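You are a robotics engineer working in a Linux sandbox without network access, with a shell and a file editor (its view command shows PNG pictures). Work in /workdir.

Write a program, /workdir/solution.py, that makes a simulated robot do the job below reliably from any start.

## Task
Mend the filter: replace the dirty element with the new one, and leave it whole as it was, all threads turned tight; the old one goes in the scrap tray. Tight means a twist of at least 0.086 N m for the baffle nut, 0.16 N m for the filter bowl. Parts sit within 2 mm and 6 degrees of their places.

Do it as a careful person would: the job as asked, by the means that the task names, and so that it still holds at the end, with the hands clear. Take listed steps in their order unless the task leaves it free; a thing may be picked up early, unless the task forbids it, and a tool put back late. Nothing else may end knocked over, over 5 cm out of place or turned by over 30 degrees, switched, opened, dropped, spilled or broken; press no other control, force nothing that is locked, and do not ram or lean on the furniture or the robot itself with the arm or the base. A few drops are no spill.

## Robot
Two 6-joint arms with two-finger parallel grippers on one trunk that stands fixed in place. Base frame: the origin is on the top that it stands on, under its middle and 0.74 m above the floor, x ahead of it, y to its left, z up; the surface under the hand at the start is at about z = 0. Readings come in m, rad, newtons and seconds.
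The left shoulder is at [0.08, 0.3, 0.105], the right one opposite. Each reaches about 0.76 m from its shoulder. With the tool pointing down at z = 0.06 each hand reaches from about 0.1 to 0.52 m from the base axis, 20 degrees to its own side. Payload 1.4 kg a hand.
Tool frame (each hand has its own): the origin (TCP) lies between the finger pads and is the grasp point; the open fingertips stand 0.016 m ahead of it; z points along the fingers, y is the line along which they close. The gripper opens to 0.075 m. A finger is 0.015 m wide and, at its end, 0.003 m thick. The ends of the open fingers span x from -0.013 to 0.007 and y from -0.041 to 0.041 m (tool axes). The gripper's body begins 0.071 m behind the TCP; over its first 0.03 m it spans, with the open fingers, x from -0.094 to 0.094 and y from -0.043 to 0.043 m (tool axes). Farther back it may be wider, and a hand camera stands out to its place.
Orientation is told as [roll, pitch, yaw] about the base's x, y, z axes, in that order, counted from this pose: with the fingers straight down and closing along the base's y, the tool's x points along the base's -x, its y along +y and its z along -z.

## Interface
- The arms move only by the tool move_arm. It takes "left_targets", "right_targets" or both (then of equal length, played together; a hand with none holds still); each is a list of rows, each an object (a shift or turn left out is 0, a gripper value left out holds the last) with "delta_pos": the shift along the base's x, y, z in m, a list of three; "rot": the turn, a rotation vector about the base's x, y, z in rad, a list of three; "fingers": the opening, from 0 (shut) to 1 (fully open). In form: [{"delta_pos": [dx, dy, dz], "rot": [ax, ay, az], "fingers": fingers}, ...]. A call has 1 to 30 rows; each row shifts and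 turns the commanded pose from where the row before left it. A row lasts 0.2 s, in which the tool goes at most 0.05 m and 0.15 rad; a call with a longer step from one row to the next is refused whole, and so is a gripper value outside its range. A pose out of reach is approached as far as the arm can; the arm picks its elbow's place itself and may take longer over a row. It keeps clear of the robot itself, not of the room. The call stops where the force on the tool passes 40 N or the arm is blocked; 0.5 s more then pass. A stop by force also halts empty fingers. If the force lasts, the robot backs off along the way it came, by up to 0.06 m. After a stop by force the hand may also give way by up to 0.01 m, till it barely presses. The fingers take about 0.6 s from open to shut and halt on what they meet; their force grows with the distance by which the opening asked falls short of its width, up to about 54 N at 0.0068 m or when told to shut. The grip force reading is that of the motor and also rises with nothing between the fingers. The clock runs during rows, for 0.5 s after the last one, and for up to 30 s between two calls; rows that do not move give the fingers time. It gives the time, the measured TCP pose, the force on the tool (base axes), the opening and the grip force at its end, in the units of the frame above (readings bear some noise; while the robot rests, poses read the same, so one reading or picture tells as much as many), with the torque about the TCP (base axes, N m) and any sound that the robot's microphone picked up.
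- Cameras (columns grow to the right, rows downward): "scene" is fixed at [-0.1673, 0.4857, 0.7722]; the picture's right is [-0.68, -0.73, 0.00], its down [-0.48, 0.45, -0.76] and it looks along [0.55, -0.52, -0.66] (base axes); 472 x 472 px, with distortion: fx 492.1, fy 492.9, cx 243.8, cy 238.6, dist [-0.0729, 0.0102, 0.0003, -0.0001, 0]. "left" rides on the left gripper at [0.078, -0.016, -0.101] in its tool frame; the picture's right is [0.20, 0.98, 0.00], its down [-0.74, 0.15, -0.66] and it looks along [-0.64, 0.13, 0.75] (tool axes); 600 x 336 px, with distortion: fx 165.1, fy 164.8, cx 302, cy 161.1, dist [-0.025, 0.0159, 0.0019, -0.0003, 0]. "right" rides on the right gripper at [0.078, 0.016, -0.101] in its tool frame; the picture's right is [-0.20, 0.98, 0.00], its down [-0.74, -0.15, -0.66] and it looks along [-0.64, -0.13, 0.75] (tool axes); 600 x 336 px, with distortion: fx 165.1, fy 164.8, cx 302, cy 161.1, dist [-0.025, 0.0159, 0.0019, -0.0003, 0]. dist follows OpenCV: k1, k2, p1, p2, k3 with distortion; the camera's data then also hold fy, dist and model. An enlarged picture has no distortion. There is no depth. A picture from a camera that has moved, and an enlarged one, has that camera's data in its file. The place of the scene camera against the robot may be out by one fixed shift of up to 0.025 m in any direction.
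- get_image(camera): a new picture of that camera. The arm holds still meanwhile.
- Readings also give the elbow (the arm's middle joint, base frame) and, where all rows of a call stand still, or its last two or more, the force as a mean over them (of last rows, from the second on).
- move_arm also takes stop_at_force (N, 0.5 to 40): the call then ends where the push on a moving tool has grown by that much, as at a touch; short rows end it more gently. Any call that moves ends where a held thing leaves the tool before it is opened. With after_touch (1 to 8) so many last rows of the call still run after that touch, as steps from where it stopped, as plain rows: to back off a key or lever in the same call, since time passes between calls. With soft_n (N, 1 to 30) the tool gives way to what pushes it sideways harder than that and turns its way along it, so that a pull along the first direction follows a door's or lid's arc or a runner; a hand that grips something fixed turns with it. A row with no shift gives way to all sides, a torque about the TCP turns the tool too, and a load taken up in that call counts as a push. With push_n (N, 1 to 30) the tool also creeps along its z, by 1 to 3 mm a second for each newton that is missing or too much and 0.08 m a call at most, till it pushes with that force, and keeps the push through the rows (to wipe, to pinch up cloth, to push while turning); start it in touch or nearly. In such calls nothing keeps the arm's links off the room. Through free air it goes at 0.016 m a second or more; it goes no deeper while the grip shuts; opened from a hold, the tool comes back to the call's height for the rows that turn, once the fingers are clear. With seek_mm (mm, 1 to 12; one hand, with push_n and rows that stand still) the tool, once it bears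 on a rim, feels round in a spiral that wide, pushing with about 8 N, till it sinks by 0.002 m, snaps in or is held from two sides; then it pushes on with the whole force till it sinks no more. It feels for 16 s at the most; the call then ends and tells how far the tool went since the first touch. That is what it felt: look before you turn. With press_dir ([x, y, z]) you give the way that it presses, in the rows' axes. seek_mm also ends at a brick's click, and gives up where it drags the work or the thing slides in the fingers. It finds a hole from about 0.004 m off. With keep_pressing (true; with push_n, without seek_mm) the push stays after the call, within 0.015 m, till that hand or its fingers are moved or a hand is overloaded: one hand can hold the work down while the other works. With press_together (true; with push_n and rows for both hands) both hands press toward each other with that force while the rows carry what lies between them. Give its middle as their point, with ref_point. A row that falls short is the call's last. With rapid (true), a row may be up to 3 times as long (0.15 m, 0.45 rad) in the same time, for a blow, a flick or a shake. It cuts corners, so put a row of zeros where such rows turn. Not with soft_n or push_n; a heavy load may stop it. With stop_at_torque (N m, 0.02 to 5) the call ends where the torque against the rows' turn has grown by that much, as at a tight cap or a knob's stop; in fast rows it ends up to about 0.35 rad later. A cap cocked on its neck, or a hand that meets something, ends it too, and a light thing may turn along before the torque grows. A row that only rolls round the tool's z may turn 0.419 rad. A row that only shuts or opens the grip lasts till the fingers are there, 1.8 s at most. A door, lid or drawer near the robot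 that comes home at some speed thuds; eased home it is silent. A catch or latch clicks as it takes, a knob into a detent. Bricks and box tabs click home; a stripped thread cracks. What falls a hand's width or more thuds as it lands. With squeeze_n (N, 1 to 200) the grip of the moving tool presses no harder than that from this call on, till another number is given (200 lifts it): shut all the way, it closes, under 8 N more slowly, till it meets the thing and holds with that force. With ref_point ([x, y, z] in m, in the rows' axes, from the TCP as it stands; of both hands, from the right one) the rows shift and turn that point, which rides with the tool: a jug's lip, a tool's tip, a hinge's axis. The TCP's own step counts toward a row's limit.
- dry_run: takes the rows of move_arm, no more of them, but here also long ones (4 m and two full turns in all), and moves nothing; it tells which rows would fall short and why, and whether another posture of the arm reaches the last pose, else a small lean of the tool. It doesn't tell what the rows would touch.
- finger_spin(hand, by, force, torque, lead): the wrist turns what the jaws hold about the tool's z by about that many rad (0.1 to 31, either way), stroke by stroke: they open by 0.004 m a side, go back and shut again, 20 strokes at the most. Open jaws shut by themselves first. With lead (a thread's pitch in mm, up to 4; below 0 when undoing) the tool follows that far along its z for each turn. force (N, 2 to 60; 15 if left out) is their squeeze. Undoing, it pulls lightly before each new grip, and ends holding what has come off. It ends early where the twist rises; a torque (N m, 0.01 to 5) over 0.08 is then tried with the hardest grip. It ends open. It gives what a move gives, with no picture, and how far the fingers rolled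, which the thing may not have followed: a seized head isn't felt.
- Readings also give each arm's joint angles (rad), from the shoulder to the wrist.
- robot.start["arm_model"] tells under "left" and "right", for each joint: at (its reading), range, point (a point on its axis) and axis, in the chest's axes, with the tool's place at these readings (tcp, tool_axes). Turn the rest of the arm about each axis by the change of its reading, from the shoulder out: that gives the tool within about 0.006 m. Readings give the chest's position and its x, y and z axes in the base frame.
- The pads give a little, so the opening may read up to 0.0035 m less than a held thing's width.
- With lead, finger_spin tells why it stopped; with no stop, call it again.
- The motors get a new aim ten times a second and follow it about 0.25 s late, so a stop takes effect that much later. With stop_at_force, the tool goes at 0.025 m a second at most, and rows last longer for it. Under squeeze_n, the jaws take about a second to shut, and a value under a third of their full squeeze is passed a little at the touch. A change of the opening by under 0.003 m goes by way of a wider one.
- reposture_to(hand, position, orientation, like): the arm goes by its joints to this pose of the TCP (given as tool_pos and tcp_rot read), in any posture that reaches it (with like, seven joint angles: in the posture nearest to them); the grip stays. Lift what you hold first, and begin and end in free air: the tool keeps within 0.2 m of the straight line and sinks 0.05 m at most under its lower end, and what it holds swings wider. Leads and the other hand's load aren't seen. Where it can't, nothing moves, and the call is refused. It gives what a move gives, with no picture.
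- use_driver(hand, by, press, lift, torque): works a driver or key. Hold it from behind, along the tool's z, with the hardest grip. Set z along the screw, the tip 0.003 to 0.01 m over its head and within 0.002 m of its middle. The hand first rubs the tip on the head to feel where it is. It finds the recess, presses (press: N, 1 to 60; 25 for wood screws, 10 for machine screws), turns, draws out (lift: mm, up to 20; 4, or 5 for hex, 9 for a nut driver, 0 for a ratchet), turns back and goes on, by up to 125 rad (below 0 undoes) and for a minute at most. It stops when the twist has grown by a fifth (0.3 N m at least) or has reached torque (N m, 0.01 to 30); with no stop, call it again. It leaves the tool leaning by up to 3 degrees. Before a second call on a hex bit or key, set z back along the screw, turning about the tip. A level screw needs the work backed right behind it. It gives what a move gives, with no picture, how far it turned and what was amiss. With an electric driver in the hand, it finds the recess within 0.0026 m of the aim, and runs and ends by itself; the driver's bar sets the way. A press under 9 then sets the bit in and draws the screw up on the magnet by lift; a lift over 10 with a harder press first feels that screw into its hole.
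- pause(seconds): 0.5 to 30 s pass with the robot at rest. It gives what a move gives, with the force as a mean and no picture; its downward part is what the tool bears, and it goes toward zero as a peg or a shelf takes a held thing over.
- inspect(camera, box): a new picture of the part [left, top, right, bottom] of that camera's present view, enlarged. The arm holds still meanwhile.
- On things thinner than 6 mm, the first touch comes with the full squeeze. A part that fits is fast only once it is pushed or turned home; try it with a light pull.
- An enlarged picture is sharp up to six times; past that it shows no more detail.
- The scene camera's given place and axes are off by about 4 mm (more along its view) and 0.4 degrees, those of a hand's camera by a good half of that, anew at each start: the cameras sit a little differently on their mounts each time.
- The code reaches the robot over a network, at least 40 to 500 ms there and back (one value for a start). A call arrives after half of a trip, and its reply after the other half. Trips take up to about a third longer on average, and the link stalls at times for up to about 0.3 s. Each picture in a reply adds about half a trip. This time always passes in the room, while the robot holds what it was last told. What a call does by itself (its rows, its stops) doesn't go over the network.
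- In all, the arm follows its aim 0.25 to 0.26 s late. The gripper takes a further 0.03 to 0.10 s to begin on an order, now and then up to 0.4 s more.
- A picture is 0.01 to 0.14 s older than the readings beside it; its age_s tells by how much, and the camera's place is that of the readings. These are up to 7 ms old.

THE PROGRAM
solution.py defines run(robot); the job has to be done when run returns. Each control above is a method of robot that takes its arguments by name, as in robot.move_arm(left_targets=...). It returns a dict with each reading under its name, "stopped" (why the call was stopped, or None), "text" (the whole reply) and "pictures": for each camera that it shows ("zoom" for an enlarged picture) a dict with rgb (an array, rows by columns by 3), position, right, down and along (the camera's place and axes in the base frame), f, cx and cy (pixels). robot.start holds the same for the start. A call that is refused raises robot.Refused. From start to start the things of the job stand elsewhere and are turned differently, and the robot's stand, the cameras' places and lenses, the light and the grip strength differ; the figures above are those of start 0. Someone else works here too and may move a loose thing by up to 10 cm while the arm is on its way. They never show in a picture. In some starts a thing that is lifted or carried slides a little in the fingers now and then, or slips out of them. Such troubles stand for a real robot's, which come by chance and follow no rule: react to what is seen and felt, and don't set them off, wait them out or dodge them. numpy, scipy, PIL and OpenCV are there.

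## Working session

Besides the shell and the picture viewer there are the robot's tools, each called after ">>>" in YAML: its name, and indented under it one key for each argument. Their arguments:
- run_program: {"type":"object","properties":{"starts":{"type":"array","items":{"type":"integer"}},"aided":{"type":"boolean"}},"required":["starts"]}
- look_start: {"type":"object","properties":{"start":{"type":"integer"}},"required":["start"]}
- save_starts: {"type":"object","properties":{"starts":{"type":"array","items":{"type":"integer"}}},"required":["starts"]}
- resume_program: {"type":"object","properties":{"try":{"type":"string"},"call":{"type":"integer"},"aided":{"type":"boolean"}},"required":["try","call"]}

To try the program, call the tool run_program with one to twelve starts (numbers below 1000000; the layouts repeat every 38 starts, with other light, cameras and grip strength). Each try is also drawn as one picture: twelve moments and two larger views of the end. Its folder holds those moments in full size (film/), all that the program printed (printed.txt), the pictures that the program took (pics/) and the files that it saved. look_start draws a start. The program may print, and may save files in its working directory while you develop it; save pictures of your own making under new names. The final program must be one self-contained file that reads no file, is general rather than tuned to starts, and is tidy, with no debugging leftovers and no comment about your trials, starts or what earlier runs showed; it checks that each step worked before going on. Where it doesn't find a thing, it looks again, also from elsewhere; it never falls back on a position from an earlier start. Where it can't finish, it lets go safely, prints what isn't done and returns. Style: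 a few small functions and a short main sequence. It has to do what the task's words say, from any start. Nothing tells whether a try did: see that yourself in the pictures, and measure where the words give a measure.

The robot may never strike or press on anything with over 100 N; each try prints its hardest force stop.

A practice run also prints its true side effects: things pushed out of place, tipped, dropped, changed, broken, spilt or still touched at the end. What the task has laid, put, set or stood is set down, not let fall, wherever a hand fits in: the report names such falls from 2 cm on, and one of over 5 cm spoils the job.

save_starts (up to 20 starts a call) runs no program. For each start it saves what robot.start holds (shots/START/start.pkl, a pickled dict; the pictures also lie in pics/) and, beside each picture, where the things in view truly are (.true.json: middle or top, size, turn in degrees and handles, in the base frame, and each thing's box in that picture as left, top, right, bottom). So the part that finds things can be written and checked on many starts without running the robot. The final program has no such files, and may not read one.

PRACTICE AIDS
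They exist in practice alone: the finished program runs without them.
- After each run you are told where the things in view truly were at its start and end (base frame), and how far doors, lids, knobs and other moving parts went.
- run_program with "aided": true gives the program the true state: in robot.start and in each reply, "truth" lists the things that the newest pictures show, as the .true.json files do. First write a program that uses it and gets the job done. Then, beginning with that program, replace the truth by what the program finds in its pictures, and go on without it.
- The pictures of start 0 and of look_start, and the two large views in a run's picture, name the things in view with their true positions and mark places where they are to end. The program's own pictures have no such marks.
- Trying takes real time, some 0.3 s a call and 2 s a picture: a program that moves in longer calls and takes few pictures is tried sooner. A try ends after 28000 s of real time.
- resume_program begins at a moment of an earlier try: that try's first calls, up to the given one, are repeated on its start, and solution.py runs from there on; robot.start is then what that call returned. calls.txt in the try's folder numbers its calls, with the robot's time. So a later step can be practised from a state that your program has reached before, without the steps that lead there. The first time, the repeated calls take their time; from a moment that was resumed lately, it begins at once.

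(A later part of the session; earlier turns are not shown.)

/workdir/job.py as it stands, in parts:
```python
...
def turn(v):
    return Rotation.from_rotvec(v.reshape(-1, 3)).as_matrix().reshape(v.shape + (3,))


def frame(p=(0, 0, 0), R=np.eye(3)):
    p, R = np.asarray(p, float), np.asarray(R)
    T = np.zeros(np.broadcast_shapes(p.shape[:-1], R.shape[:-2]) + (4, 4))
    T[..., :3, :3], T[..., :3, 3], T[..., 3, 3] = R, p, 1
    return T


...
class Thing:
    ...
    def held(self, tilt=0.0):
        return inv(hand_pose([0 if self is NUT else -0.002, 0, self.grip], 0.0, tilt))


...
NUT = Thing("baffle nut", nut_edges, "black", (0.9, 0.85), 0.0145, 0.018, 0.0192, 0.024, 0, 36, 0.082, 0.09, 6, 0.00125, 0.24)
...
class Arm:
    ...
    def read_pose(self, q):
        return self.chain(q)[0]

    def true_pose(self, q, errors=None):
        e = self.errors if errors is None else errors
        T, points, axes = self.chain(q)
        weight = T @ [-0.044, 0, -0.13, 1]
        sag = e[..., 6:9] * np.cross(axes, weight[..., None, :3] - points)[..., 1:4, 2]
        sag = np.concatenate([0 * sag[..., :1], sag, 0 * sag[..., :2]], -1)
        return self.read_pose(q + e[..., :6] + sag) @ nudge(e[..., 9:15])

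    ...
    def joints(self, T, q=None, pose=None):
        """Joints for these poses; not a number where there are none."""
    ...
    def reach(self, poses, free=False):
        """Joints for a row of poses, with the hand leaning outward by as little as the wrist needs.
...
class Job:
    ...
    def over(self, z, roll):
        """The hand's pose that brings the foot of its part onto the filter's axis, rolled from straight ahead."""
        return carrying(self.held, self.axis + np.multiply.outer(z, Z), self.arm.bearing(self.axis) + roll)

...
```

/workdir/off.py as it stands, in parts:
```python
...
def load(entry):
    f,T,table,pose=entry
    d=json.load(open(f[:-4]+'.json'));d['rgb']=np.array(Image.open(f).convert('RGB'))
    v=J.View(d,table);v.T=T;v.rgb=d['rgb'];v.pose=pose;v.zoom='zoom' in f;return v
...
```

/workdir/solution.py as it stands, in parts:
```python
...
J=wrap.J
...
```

```bash
cd /tmp; cat > /workdir/t23.py <<'E'
import sys; sys.path.insert(0,'/workdir')
import wrap,pickle,numpy as np, job as J, glob
j,_,truth=pickle.load(open('/workdir/runs/034_start95/ck_6.pkl','rb'));a=j.arm
print(a.errors, a.base, a.axes, a.home)
q=np.array([0.078,0.379,1.213,1.531,1.599,1.674]);print(a.read_pose(q)[:3,3],a.true_pose(q)[:3,3])
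j.held=J.NUT.held()
print(a.reach(j.over(0.087,np.linspace(1.9,-1.9,7))))
j.held=J.frame([0.0019,0.0002,0.0215],J.turn(np.radians([0,-1.8,0])))@J.frame(R=J.NUT.held()[:3,:3])
print(a.reach(j.over(0.087,np.linspace(1.9,-1.9,7))))
for f in sorted(glob.glob('/workdir/runs/03[34]*/ck_6.pkl')):
    j,_,truth=pickle.load(open(f,'rb'));a=j.arm;j.held=J.NUT.held()
    q=a.joints(j.over(0.087,np.linspace(1.9,-1.9,7)))
    print(f[14:26],a.errors[:9],'j4',q[:,3].max().round(2),'j6',q[[0,-1],5])
E
python /workdir/t23.py
```

```text
[ 0.004  0.006 -0.005  0.009 -0.03   0.036 -0.008  0.002 -0.026  0.001 -0.    -0.002  0.001 -0.002 -0.001  0.366  0.068  3.133] [0.06  0.3   0.064] [[ 0.     0.    -1.   ]
 [ 0.009  1.     0.   ]
 [ 0.009  1.     0.   ]
 [ 0.009  1.     0.   ]
 [ 1.    -0.009 -0.016]
 [ 0.016  0.01   1.   ]] [0.009 0.442 1.337 1.379 1.561 0.01 ]
[0.429 0.232 0.164] [0.429 0.225 0.165]
[[ 0.529  0.376  1.431  1.322  1.599  1.749]
 [ 0.537  0.495  1.259  1.376  1.599  1.123]
 [ 0.581  0.595  1.104  1.432  1.6    0.534]
 [ 0.644  0.635  1.039  1.456  1.601 -0.036]
 [ 0.708  0.594  1.104  1.431  1.602 -0.606]
 [ 0.752  0.494  1.26   1.374  1.602 -1.195]
 [ 0.759  0.376  1.432  1.32   1.602 -1.821]]
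[[ 0.509  0.369  1.457  1.297  1.568  1.728]
 [ 0.519  0.513  1.247  1.382  1.571  1.105]
 [ 0.572  0.636  1.053  1.468  1.584  0.524]
 [ 0.645  0.686  0.97   1.505  1.601 -0.036]
 [ 0.718  0.635  1.056  1.466  1.619 -0.596]
 [ 0.77   0.511  1.251  1.38   1.631 -1.177]
 [ 0.779  0.367  1.46   1.294  1.633 -1.801]]
033_start49/ [-0.002 -0.017  0.043  0.054 -0.003 -0.003 -0.009 -0.018 -0.023] j4 1.24 j6 [-1.681  1.686]
033_start54/ [-0.001 -0.02   0.015  0.012 -0.031  0.045 -0.044 -0.007 -0.058] j4 1.25 j6 [-1.772  1.679]
033_start60/ [ 0.007  0.008 -0.015 -0.018  0.039 -0.027 -0.011  0.004 -0.022] j4 1.5 j6 [ 1.813 -1.757]
033_start62/ [ 0.01  -0.026  0.023  0.002 -0.014 -0.    -0.043 -0.001 -0.056] j4 1.3 j6 [ 1.756 -1.757]
033_start64/ [ 0.008 -0.01   0.016 -0.    -0.023  0.    -0.012  0.006 -0.046] j4 1.36 j6 [-1.775  1.775]
033_start65/ [ 0.031 -0.029  0.026 -0.009  0.027 -0.084 -0.032  0.001 -0.022] j4 1.46 j6 [ 1.871 -1.697]
033_start66/ [ 0.009 -0.017  0.019  0.014 -0.017 -0.041 -0.04   0.003 -0.03 ] j4 1.42 j6 [ 1.824 -1.739]
033_start67/ [-0.023 -0.015  0.022  0.023 -0.015  0.022  0.01  -0.005 -0.048] j4 1.36 j6 [-1.628  1.585]
033_start68/ [-0.    -0.018  0.012 -0.026  0.006  0.005 -0.022 -0.005 -0.045] j4 1.4 j6 [-1.778  1.77 ]
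033_start69/ [ 0.002 -0.002  0.004 -0.008 -0.02  -0.032 -0.01  -0.002 -0.045] j4 1.28 j6 [-1.696  1.761]
033_start70/ [ 0.001 -0.016  0.016 -0.025 -0.009 -0.001 -0.023  0.015 -0.029] j4 1.34 j6 [-1.761  1.764]
033_start71/ [-0.004 -0.014  0.025  0.047 -0.015 -0.025 -0.022 -0.015 -0.037] j4 1.22 j6 [-1.704  1.754]
034_start108 [ 0.017 -0.015  0.016 -0.023 -0.008 -0.002 -0.017  0.016 -0.047] j4 1.33 j6 [-1.76   1.766]
034_start49/ [-0.002 -0.013  0.045  0.051 -0.003 -0.008 -0.011 -0.016 -0.022] j4 1.25 j6 [-1.677  1.692]
034_start56/ [ 0.    -0.016  0.015 -0.035  0.005  0.013 -0.022  0.005 -0.039] j4 1.35 j6 [ 1.747 -1.773]
034_start72/ [-0.002 -0.015  0.01  -0.036  0.005  0.047 -0.022 -0.007 -0.039] j4 1.31 j6 [-1.756  1.661]
034_start73/ [-0.007 -0.018  0.009 -0.049 -0.037 -0.014 -0.053  0.007 -0.036] j4 1.53 j6 [ 1.8  -1.77]
034_start74/ [ 0.02  -0.011 -0.001 -0.008  0.001  0.03  -0.024 -0.014 -0.038] j4 1.3 j6 [-1.712  1.653]
034_start75/ [ 0.005 -0.     0.003  0.046  0.045 -0.    -0.016 -0.006 -0.03 ] j4 1.39 j6 [ 1.784 -1.783]
034_start76/ [ 0.    -0.003  0.009  0.027  0.008  0.007 -0.017  0.013 -0.033] j4 1.42 j6 [ 1.773 -1.786]
034_start77/ [-0.016 -0.005  0.012  0.023 -0.016 -0.017 -0.01  -0.014 -0.026] j4 1.42 j6 [ 1.802 -1.767]
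034_start83/ [-0.005 -0.007  0.004  0.043 -0.032  0.03  -0.028 -0.006 -0.05 ] j4 1.41 j6 [ 1.752 -1.814]
034_start95/ [ 0.004  0.006 -0.005  0.009 -0.03   0.036 -0.008  0.002 -0.026] j4 1.46 j6 [ 1.749 -1.821]
034_start99/ [-0.01  -0.01   0.01  -0.01  -0.007 -0.041 -0.013  0.005 -0.042] j4 1.3 j6 [-1.644  1.726]
```

```bash
cd /workdir && wc -l job.py && sed -n 1,420p job.py
```

```text
1271 job.py
"""Mend an air filter: take it apart, swap the element, and put it together again.

One arm does the work, guided by the camera on its hand. Things are found by colour and measured by fitting
their outlines; the filter itself is the target against which the arm's own errors are measured.
"""
from dataclasses import dataclass
from functools import partial
from itertools import product
from typing import Callable

import cv2
import numpy as np
from scipy import ndimage
from scipy.spatial.transform import Rotation

X, Y, Z = np.eye(3)
DOWN = np.diag([-1.0, 1.0, -1.0])


class Setback(Exception):
    """A step did not work out."""


# Poses


def unit(v):
    return v / (np.linalg.norm(v, axis=-1, keepdims=True) + 1e-12)


def span(a, b):
    """Level distance between points."""
    return np.linalg.norm(a[..., :2] - b[..., :2], axis=-1)


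def wrapped(angle):
    return (angle + np.pi) % (2 * np.pi) - np.pi


def turn(v):
    return Rotation.from_rotvec(v.reshape(-1, 3)).as_matrix().reshape(v.shape + (3,))


def frame(p=(0, 0, 0), R=np.eye(3)):
    p, R = np.asarray(p, float), np.asarray(R)
    T = np.zeros(np.broadcast_shapes(p.shape[:-1], R.shape[:-2]) + (4, 4))
    T[..., :3, :3], T[..., :3, 3], T[..., 3, 3] = R, p, 1
    return T


def standing(p, yaw=0.0):
    return frame(p, turn(np.multiply.outer(yaw, Z)))


def inv(T):
    return np.linalg.inv(T)


def nudge(x):
    return frame(x[..., :3], turn(x[..., 3:]))


def step(A, B):
    """Shift and turn from pose A to pose B, in the axes that both are given in."""
    R = B[..., :3, :3] @ np.swapaxes(A[..., :3, :3], -1, -2)
    rotation = Rotation.from_matrix(R.reshape(-1, 3, 3)).as_rotvec().reshape(R.shape[:-1])
    return np.concatenate([B[..., :3, 3] - A[..., :3, 3], rotation], -1)


def offset(A, B):
    return step(np.eye(4), inv(A) @ B)


def carry(T, P):
    return P @ np.swapaxes(T[..., :3, :3], -1, -2) + (T[:3, 3] if T.ndim == 2 else T[..., None, :3, 3])


def raised(T, height):
    return frame(np.multiply.outer(height, Z)) @ T


def yaw_of(T):
    return np.arctan2(-T[..., 0, 1], T[..., 1, 1])


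def hand_pose(p, yaw=0.0, tilt=0.0):
    return standing(p, yaw) @ frame(R=turn(np.multiply.outer(tilt, -Y)) @ DOWN)


def carrying(held, foot, yaw):
    """The pose of the hand, at this yaw, in which a part held like this stands upright with its foot there."""
    return standing(foot, yaw - yaw_of(inv(held))) @ inv(held)


# Pictures

TONES = np.float32([[1 / 3, 1 / 3, 1 / 3], [1, -1, 0], [0.5, 0.5, -1]])
COLOURS = {  # bounds on how much lighter, redder and yellower than the table
    "table": [(-0.55, 0.55), (-0.1, 0.1), (-0.12, 0.12)],
    "red": [(-2, 1), (0.6, 3), (-1, 3)],
    "yellow": [(-1, 1), (-1, 0.5), (0.8, 3)],
    "brown": [(-1.3, -0.2), (0.25, 0.6), (0.38, 0.8)],
    "brass": [(-1.3, -0.15), (0.2, 0.6), (0.35, 0.95)],
    "white": [(-0.3, 2), (0.03, 0.3), (0.15, 0.55)],
    "black": [(-3, -0.6), (-0.2, 0.28), (-0.2, 0.4)],
}


class View:
    """A picture with its camera."""

    def __init__(self, picture, table=0):
        axes = np.array([picture["right"], picture["down"], picture["along"]]).T
        self.T = frame(picture["position"], Rotation.from_matrix(axes).as_matrix())
        self.f = np.array([picture["f"], picture.get("fy", picture["f"])])
        self.c = np.array([picture["cx"], picture["cy"]])
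        self.k = picture.get("dist", (0, 0))
        self.size = np.array(picture["rgb"].shape[1::-1])
        self.log = np.log(cv2.GaussianBlur(picture["rgb"].astype(np.float32), (0, 0), 0.8) + 25)
        self.table = table

    def bend(self, x):
        r = np.minimum((x * x).sum(-1, keepdims=True), 6)
        return 1 + self.k[0] * r + self.k[1] * r * r

    def pixel(self, P, T=np.eye(4)):
        d = carry(inv(self.T) @ T, P)
        x = d[..., :2] / np.maximum(d[..., 2:], 1e-3)
        return self.c + self.f * x * self.bend(x)

    def on_plane(self, uv, z):
        x = seen = (np.asarray(uv, float) - self.c) / self.f
        for _ in range(6):
            x = seen / self.bend(x)
        d = np.concatenate([x, np.ones_like(x[..., :1])], -1) @ self.T[:3, :3].T
        return self.T[:3, 3] + d * (z - self.T[2, 3]) / np.minimum(d[..., 2:], -1e-3)

    def holds(self, uv):
        return ((uv >= 2) & (uv <= self.size - 3)).all(-1)

    def eye(self, T=np.eye(4)):
        return carry(inv(T), self.T[:3, 3])

    def floor(self):
        return self.on_plane(np.dstack(np.meshgrid(*map(np.arange, self.size))), 0)

    def table_tone(self):
        floor = self.floor()
        near = (span(floor, self.eye()) < 0.3) & (abs(floor[..., 0] - 0.2) < 0.1)
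        return np.median(self.log[near] @ TONES.T, axis=0)

    def mask(self, colour):
        tones, (low, high) = cv2.blur(self.log, (3, 3)) @ TONES.T - self.table, np.transpose(COLOURS[colour])
        return ((tones > low) & (tones < high)).all(-1)

    def shows(self, colour, uv):
        u, v = np.moveaxis(np.clip(uv, 0, self.size - 1).round().astype(int), -1, 0)
        return self.mask(colour)[v, u] & self.holds(uv)

    def spots(self, colour, radius, z):
        """Where, at this height, patches of a colour and about this size lie; the likeliest first."""
        labels, _ = ndimage.label(ndimage.binary_closing(self.mask(colour)))
        table, found = self.mask("table"), []
        for label in np.flatnonzero(np.bincount(labels.ravel())[1:] >= 10) + 1:
            patch = np.uint8(labels == label)
            spot = self.on_plane(np.argwhere(patch).mean(0)[::-1], z)
            ahead = carry(inv(self.T), spot)
            size = patch.sum() * ahead[2] ** 3 / np.linalg.norm(ahead) / (np.pi * (radius * self.f[0]) ** 2)
            around = table[cv2.dilate(patch, np.ones((11, 11))) > cv2.dilate(patch, np.ones((5, 5)))].mean()
            if 0.1 < size < 4 and span(spot, self.eye()) < 0.65 and (around > 0.3 or colour in ("red", "yellow")):
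                found.append((abs(np.log(size)) - around, spot))
        return [spot for _, spot in sorted(found, key=lambda entry: entry[0])]


# Outlines. A row of edges holds a point, the direction along the edge, the outward direction and the kind of contrast.

ANY, BRIGHT, DARK, RED, BLUE, BRASS = range(6)
MIX = np.float32([[0, 0, 0], [.33, .33, .33], [-.33, -.33, -.33], [.5, -.3, -.2], [-.6, 0, .6], [.4, .2, -.6]])


def line(a, b, out, kind, gap=0.002):
    a, b = np.array(a, float), np.array(b, float)
    n = max(2, int(np.linalg.norm(b - a) / gap))
    s = (np.arange(n)[:, None] + 0.5) / n
    return np.hstack([a + s * (b - a), np.tile(np.r_[unit(b - a), out, kind], (n, 1))])


def circle(r, z, kind, sign=1):
    a = np.linspace(0, 2 * np.pi, int(np.clip(r / 0.0004, 16, 56)), endpoint=False)[:, None]
    d = np.cos(a) * X + np.sin(a) * Y
    return np.hstack([r * d + z * Z, np.cross(Z, d), sign * d, np.full_like(a, kind)])


def front(edges, eye, sign=1):
    return edges[sign * ((eye - edges[:, :3]) * edges[:, 6:9]).sum(1) > 0]


def rim(r, z, end, eye, kind):
    """The half of a cylinder's upper (end 1) or lower (end -1) rim that lies on its outline."""
    if (eye[2] - z) * end > 0:
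        return front(circle(r, z, kind), eye, -1)
    edges = front(circle(r, z, kind), eye)
    edges[:, 6:9] = end * Z
    return edges


def flanks(r, low, high, eye, kind):
    e = unit(eye * [1, 1, 0])
    k = min(r / np.hypot(*eye[:2]), 1)
    sides = [k * e + s * np.sqrt(1 - k * k) * np.cross(Z, e) for s in (1, -1)]
    return np.vstack([line(r * d + low * Z, r * d + high * Z, d, kind, 0.0015) for d in sides])


def cylinder(r, low, high, eye, kind):
    return np.vstack([flanks(r, low, high, eye, kind), rim(r, low, -1, eye, kind), rim(r, high, 1, eye, kind)])


def placed(model, T, eye):
    edges, R = model(carry(inv(T), eye)), T[:3, :3].T
    return np.hstack([carry(T, edges[:, :3]), edges[:, 3:6] @ R, edges[:, 6:9] @ R, edges[:, 9:]])


def past_cylinder(edges, eye, r, low, high, T=np.eye(4), behind=False):
    """Those of the edges that a cylinder does not hide, nor, if asked, stand behind."""
    P, eye = carry(inv(T), edges[:, :3]), carry(inv(T), eye)
    d = eye - P
    a, b = (d[:, :2] ** 2).sum(1), (P * d)[:, :2].sum(1)
    root = np.sqrt(np.maximum(b * b - a * ((P[:, :2] ** 2).sum(1) - r * r), 0))
    ends = (np.array([[low], [high]]) - P[:, 2]) / d[:, 2]
    first, last = np.maximum((-b - root) / a, ends.min(0)), np.minimum((root - b) / a, ends.max(0))
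    return edges[np.maximum(first, -1 if behind else 0.004) >= last]


def past_box(edges, eye, low, high):
    a, b = ((np.array(corner) - edges[:, :3]) / (eye - edges[:, :3]) for corner in (low, high))
    return edges[np.maximum(np.minimum(a, b).max(1), 0.004) >= np.maximum(a, b).min(1)]


def head_edges(eye):
    """The filter's foot plate, the blue plugs in its ports and its label."""
    plugs = [frame(0.0245 * Z, turn(s * np.pi / 2 * X)) for s in (1, -1)]
    edges = [placed(lambda e: cylinder(0.008, 0.0355, 0.0395, e, BLUE), T, eye) for T in plugs]
    for out, along, a, b in [side for s in (1, -1) for side in ((s * X, Y, 0.035, 0.0475), (s * Y, X, 0.0495, 0.033))]:
        if not a < eye @ out < a + 0.02:
            middle = a * out + 0.004 * Z
            edges.append(line(middle - b * along, middle + b * along, out, BRIGHT if eye @ out > a else ANY, 0.003))
    if eye[0] < -0.05:
        corners = [[-0.028, y, z] for y, z in ((-0.022, 0.014), (0.022, 0.014), (0.022, 0.036), (-0.022, 0.036))]
        edges += [line(corners[i], corners[i - 3], out, BRIGHT) for i, out in enumerate((-Z, Y, Z, -Y))]
    edges = past_box(np.vstack(edges), eye, [-0.0275, -0.0275, 0], [0.0275, 0.0275, 0.044])
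    for T in plugs:
        edges = past_cylinder(past_cylinder(edges, eye, 0.0095, 0.028, 0.035, T), eye, 0.0077, 0.028, 0.039, T)
    return edges


def guard_edges(eye):
    inner = [front(circle(0.023, 0.06, RED, -1), eye, -1)] * int(eye[2] > 0.08)
    return np.vstack([cylinder(0.026, 0, 0.06, eye, RED), *inner])


def drain_edges(eye):
    collar = np.vstack([rim(0.0043, 0.0742, -1, eye, BRASS), flanks(0.0043, 0.0742, 0.078, eye, BRASS)])
    return np.vstack([rim(0.003, 0.084, 1, eye, BRASS), collar])


def bowl_edges(eye):
    """The dark ring at the foot of the clear bowl, as far as the dome does not veil it; its flanks, dome and drain."""
    upper = front(circle(0.022, 0.0092, DARK), eye)
    upper[:, 6:9] = Z
    inner = np.vstack([front(circle(0.019, 0, DARK, -1), eye), front(circle(0.019, 0.0092, DARK, -1), eye, -1)])
    inner = inner[abs(inner[:, :3] @ np.cross(Z, unit(eye * [1, 1, 0]))) < 0.016]
    ring = np.vstack([rim(0.022, 0, -1, eye, DARK), rim(0.022, 0.0092, 1, eye, DARK), upper, inner])
    glass = [flanks(0.022, 0.012, 0.06, eye, ANY)[::3], front(circle(0.02, 0.07, BRIGHT), eye)]
    return np.vstack([past_cylinder(ring, eye, 0.021, 0.07, 0.074), *glass, drain_edges(eye)])


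def nut_edges(eye):
    flange = np.vstack([rim(0.0144, 0, -1, eye, DARK), rim(0.0144, 0.002, 1, eye, DARK)])
    knob = np.vstack([rim(0.01, 0.0174, 1, eye, DARK), flanks(0.01, 0.006, 0.017, eye, DARK)])
    return np.vstack([past_cylinder(flange, eye, 0.0105, 0.0025, 0.018, behind=True),
                      past_cylinder(knob, eye, 0.0148, 0, 0.002, behind=True)])


def element_edges(eye):
    face = [front(circle(0.012, 0.028, ANY), eye), circle(0.005, 0.028, ANY)] * int(eye[2] > 0.05)
    return np.vstack([cylinder(0.012, 0, 0.028, eye, ANY), *face])


def tray_edges(eye):
    sides = [side for s in (1, -1) for side in ((s * X, Y, 0.05, 0.034), (s * Y, X, 0.04, 0.044))]
    middles = [a * out + (0.001 if eye @ out > a else 0.029) * Z for out, _, a, _ in sides]
    return np.vstack([line(m - b * along, m + b * along, out, BRASS, 0.003) for m, (out, along, _, b) in zip(middles, sides)])


def finger_edges(gap):
    edges = []
    for s in (1, -1):
        profile = (0.0003, 0.0152), (0.0029, 0.0152), (0.0087, -0.0135), (0.018, -0.034)
        a, b, c, d = [[0.0052, s * (gap / 2 + y), z] for y, z in profile]
        edges += [line(a, b, Z, DARK, 0.0003), line(b, c, s * Y, DARK, 0.001), line(c, d, s * Y, DARK, 0.001)]
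    return np.vstack(edges)


def filter_edges(stack):
    """The outline of the filter with these parts on it, the innermost first, each at its height."""
    def model(eye):
        edges = head_edges(eye) if BOWL in stack else np.vstack([head_edges(eye), circle(0.0174, 0.054, DARK)])
        edges = past_cylinder(past_cylinder(edges, eye, 0.017, 0.044, 0.0535), eye, 0.0045, 0.054, 0.092)
        for part, z in stack.items():
            edges = past_cylinder(edges, eye, part.radius + 0.0005, z, z + part.height)
        shown = [(part.edges, z) for part, z in stack.items()][-1:] + [(drain_edges, BOWL.seat)] * (GUARD in stack)
        return np.vstack([edges] + [placed(outline, frame(z * Z), eye) for outline, z in shown])
    return model


# The things of the job


@dataclass(frozen=True)
class Thing:
    name: str
    edges: Callable
    colour: str
    match: tuple  # the share of its outline that a picture usually shows: upright, and toppled
    radius: float
    height: float
    width: float = 0  # the opening that reads when it is gripped
    grip: float = 0  # height of the TCP over its foot
    tilt: float = 0  # of the hand that takes it
    squeeze: float = 0
    seat: float = 0  # height of its foot when it sits on the filter
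    mouth: float = 0  # height at which its foot is held up when it is not centred
    turns: float = 0
    pitch: float = 0
    twist: float = 0  # the reading, with the wrist's friction, at which it is safely tight

    def patches(self):
        """The colour, radius and height of what shows from afar: of the clear bowl, its drain and its ring."""
        if self is BOWL:
            return [(self.colour, 0.005, 0.078), ("black", 0.012, 0.005)]
        return [(self.colour, self.radius, self.height / 2)]

    def leans(self):
        """The angles from upright at which it can come to rest."""
        return {TRAY: [0], NUT: [0, 1.84, np.pi]}.get(self, [0, np.pi / 2])

    def resting(self, lean):
        """Its pose with its middle over the origin and its top fallen toward x."""
        height = abs(self.radius * np.sin(lean) + self.height / 2 * np.cos(lean))
        return frame(height * Z, turn(lean * Y)) @ frame(-self.height / 2 * Z)

    def held(self, tilt=0.0):
        return inv(hand_pose([0 if self is NUT else -0.002, 0, self.grip], 0.0, tilt))


GUARD = Thing("bowl guard", guard_edges, "red", (0.75, 0.7), 0.026, 0.06, 0.0512, 0.044, 0.3, 25, 0.044, 0.114)
BOWL = Thing("filter bowl", bowl_edges, "brass", (0.6, 0.48), 0.022, 0.084, 0.0432, 0.034, 0, 30, 0.044, 0.0535, 2, 0.0025, 0.4)
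NUT = Thing("baffle nut", nut_edges, "black", (0.9, 0.85), 0.0145, 0.018, 0.0192, 0.024, 0, 36, 0.082, 0.09, 6, 0.00125, 0.24)
OLD = Thing("dirty element", element_edges, "brown", (0.76, 0.88), 0.012, 0.028, 0.0232, 0.023, 0.3, 12, 0.054, 0.09)
NEW = Thing("new element", element_edges, "white", (0.76, 0.88), 0.012, 0.028, 0.0232, 0.023, 0.3, 12, 0.054, 0.09)
TRAY = Thing("scrap tray", tray_edges, "yellow", (0.62,), 0.055, 0.03)
WHOLE = {part: part.seat for part in (OLD, NUT, BOWL, GUARD)}
STUD_TOP, TRAY_FLOOR = 0.09, 0.004


# Fitting an outline to a picture


def drawn(view, edges, T):
    uv = view.pixel(edges[:, :3], T)
    along = unit(view.pixel(edges[:, :3] + 1e-4 * edges[:, 3:6], T) - uv)
    out = along[:, ::-1] * [1, -1]
    out *= np.sign(((view.pixel(edges[:, :3] + 1e-4 * edges[:, 6:9], T) - uv) * out).sum(1))[:, None]
    return uv, along, out


def contrast(drop, kind):
    signed = np.einsum("n...c,nc->n...", drop, MIX[kind])
    signed[kind == ANY] = 0.8 * np.sqrt((drop[kind == ANY] ** 2).mean(-1))
    return np.maximum(signed, 0)


def nearest_edges(view, uv, along, out, kind, spread):
    """How many pixels outward of each point the picture has an edge of its kind, and how clear that is."""
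    reach = round(max(3 * spread, 3) + 2)
    s = np.arange(-reach, reach + 0.1, 0.5)
    scans = [np.float32(uv[:, None] + out[:, None] * s[:, None] + side * along[:, None]) for side in (-1.5, 0, 1.5)]
    colour = np.mean([cv2.remap(view.log, at, None, cv2.INTER_LINEAR, borderMode=cv2.BORDER_REPLICATE) for at in scans], 0)
    g = contrast(colour[:, :-4] - colour[:, 4:], kind)
    a, b, c, s = g[:, :-2], g[:, 1:-1], g[:, 2:], s[3:-3]
    merit = ((b >= a) & (b > c)) * b / (b + 0.08) * np.exp(-0.5 * (s / (spread + 0.7)) ** 2)
    best = np.arange(len(uv)), merit.argmax(1)
    a, b, c = a[best], b[best], c[best]
    miss = s[best[1]] + 0.5 * np.clip(0.5 * (a - c) / np.minimum(a - 2 * b + c, -1e-6), -0.5, 0.5)
    return miss, (merit[best] > 0) * view.holds(uv) * b * b / (b * b + 0.05 ** 2)


def best_shift(view, edges, T, search, coarse=3):
    """The shift in pixels, up to search, that lays the most of these edges on edges of the picture."""
    uv, _, out = drawn(view, edges, T)
    small = cv2.resize(view.log, None, fx=1 / coarse, fy=1 / coarse, interpolation=cv2.INTER_AREA)
    m = int(search / coarse)
    du, dv = [np.pad(cv2.Sobel(small, cv2.CV_32F, *d, scale=-0.25), [(2 * m, 2 * m)] * 2 + [(0, 0)]) for d in ((1, 0), (0, 1))]
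    cells = np.round((uv + 0.5) / coarse - 0.5).astype(int) + m
    inside = ((cells >= 0) & (cells < np.array(du.shape[1::-1]) - 2 * m)).all(1)
    votes = np.zeros((2 * m + 1, 2 * m + 1), np.float32)
    for (u, v), n, kind in zip(cells[inside], np.float32(out[inside]), edges[inside, 9:].astype(int)):
        window = np.s_[v:v + 2 * m + 1, u:u + 2 * m + 1]
        g = contrast((du[window] * n[0] + dv[window] * n[1])[None], kind)[0]
        votes += g / (g + 0.1)
    v, u = np.unravel_index(cv2.GaussianBlur(votes, (0, 0), 0.8).argmax(), votes.shape)
    return np.array([u - m, v - m]) * coarse


class Fit:
    """The pose T near a guess at which a model's edges lie on the picture's; score is the share that do."""

    def __init__(self, view, model, guess, doubt, search=0, spread=5):
        doubt = np.asarray(doubt, float)
        prior = np.linalg.inv(np.diag(doubt ** 2) if doubt.ndim == 1 else doubt)
```

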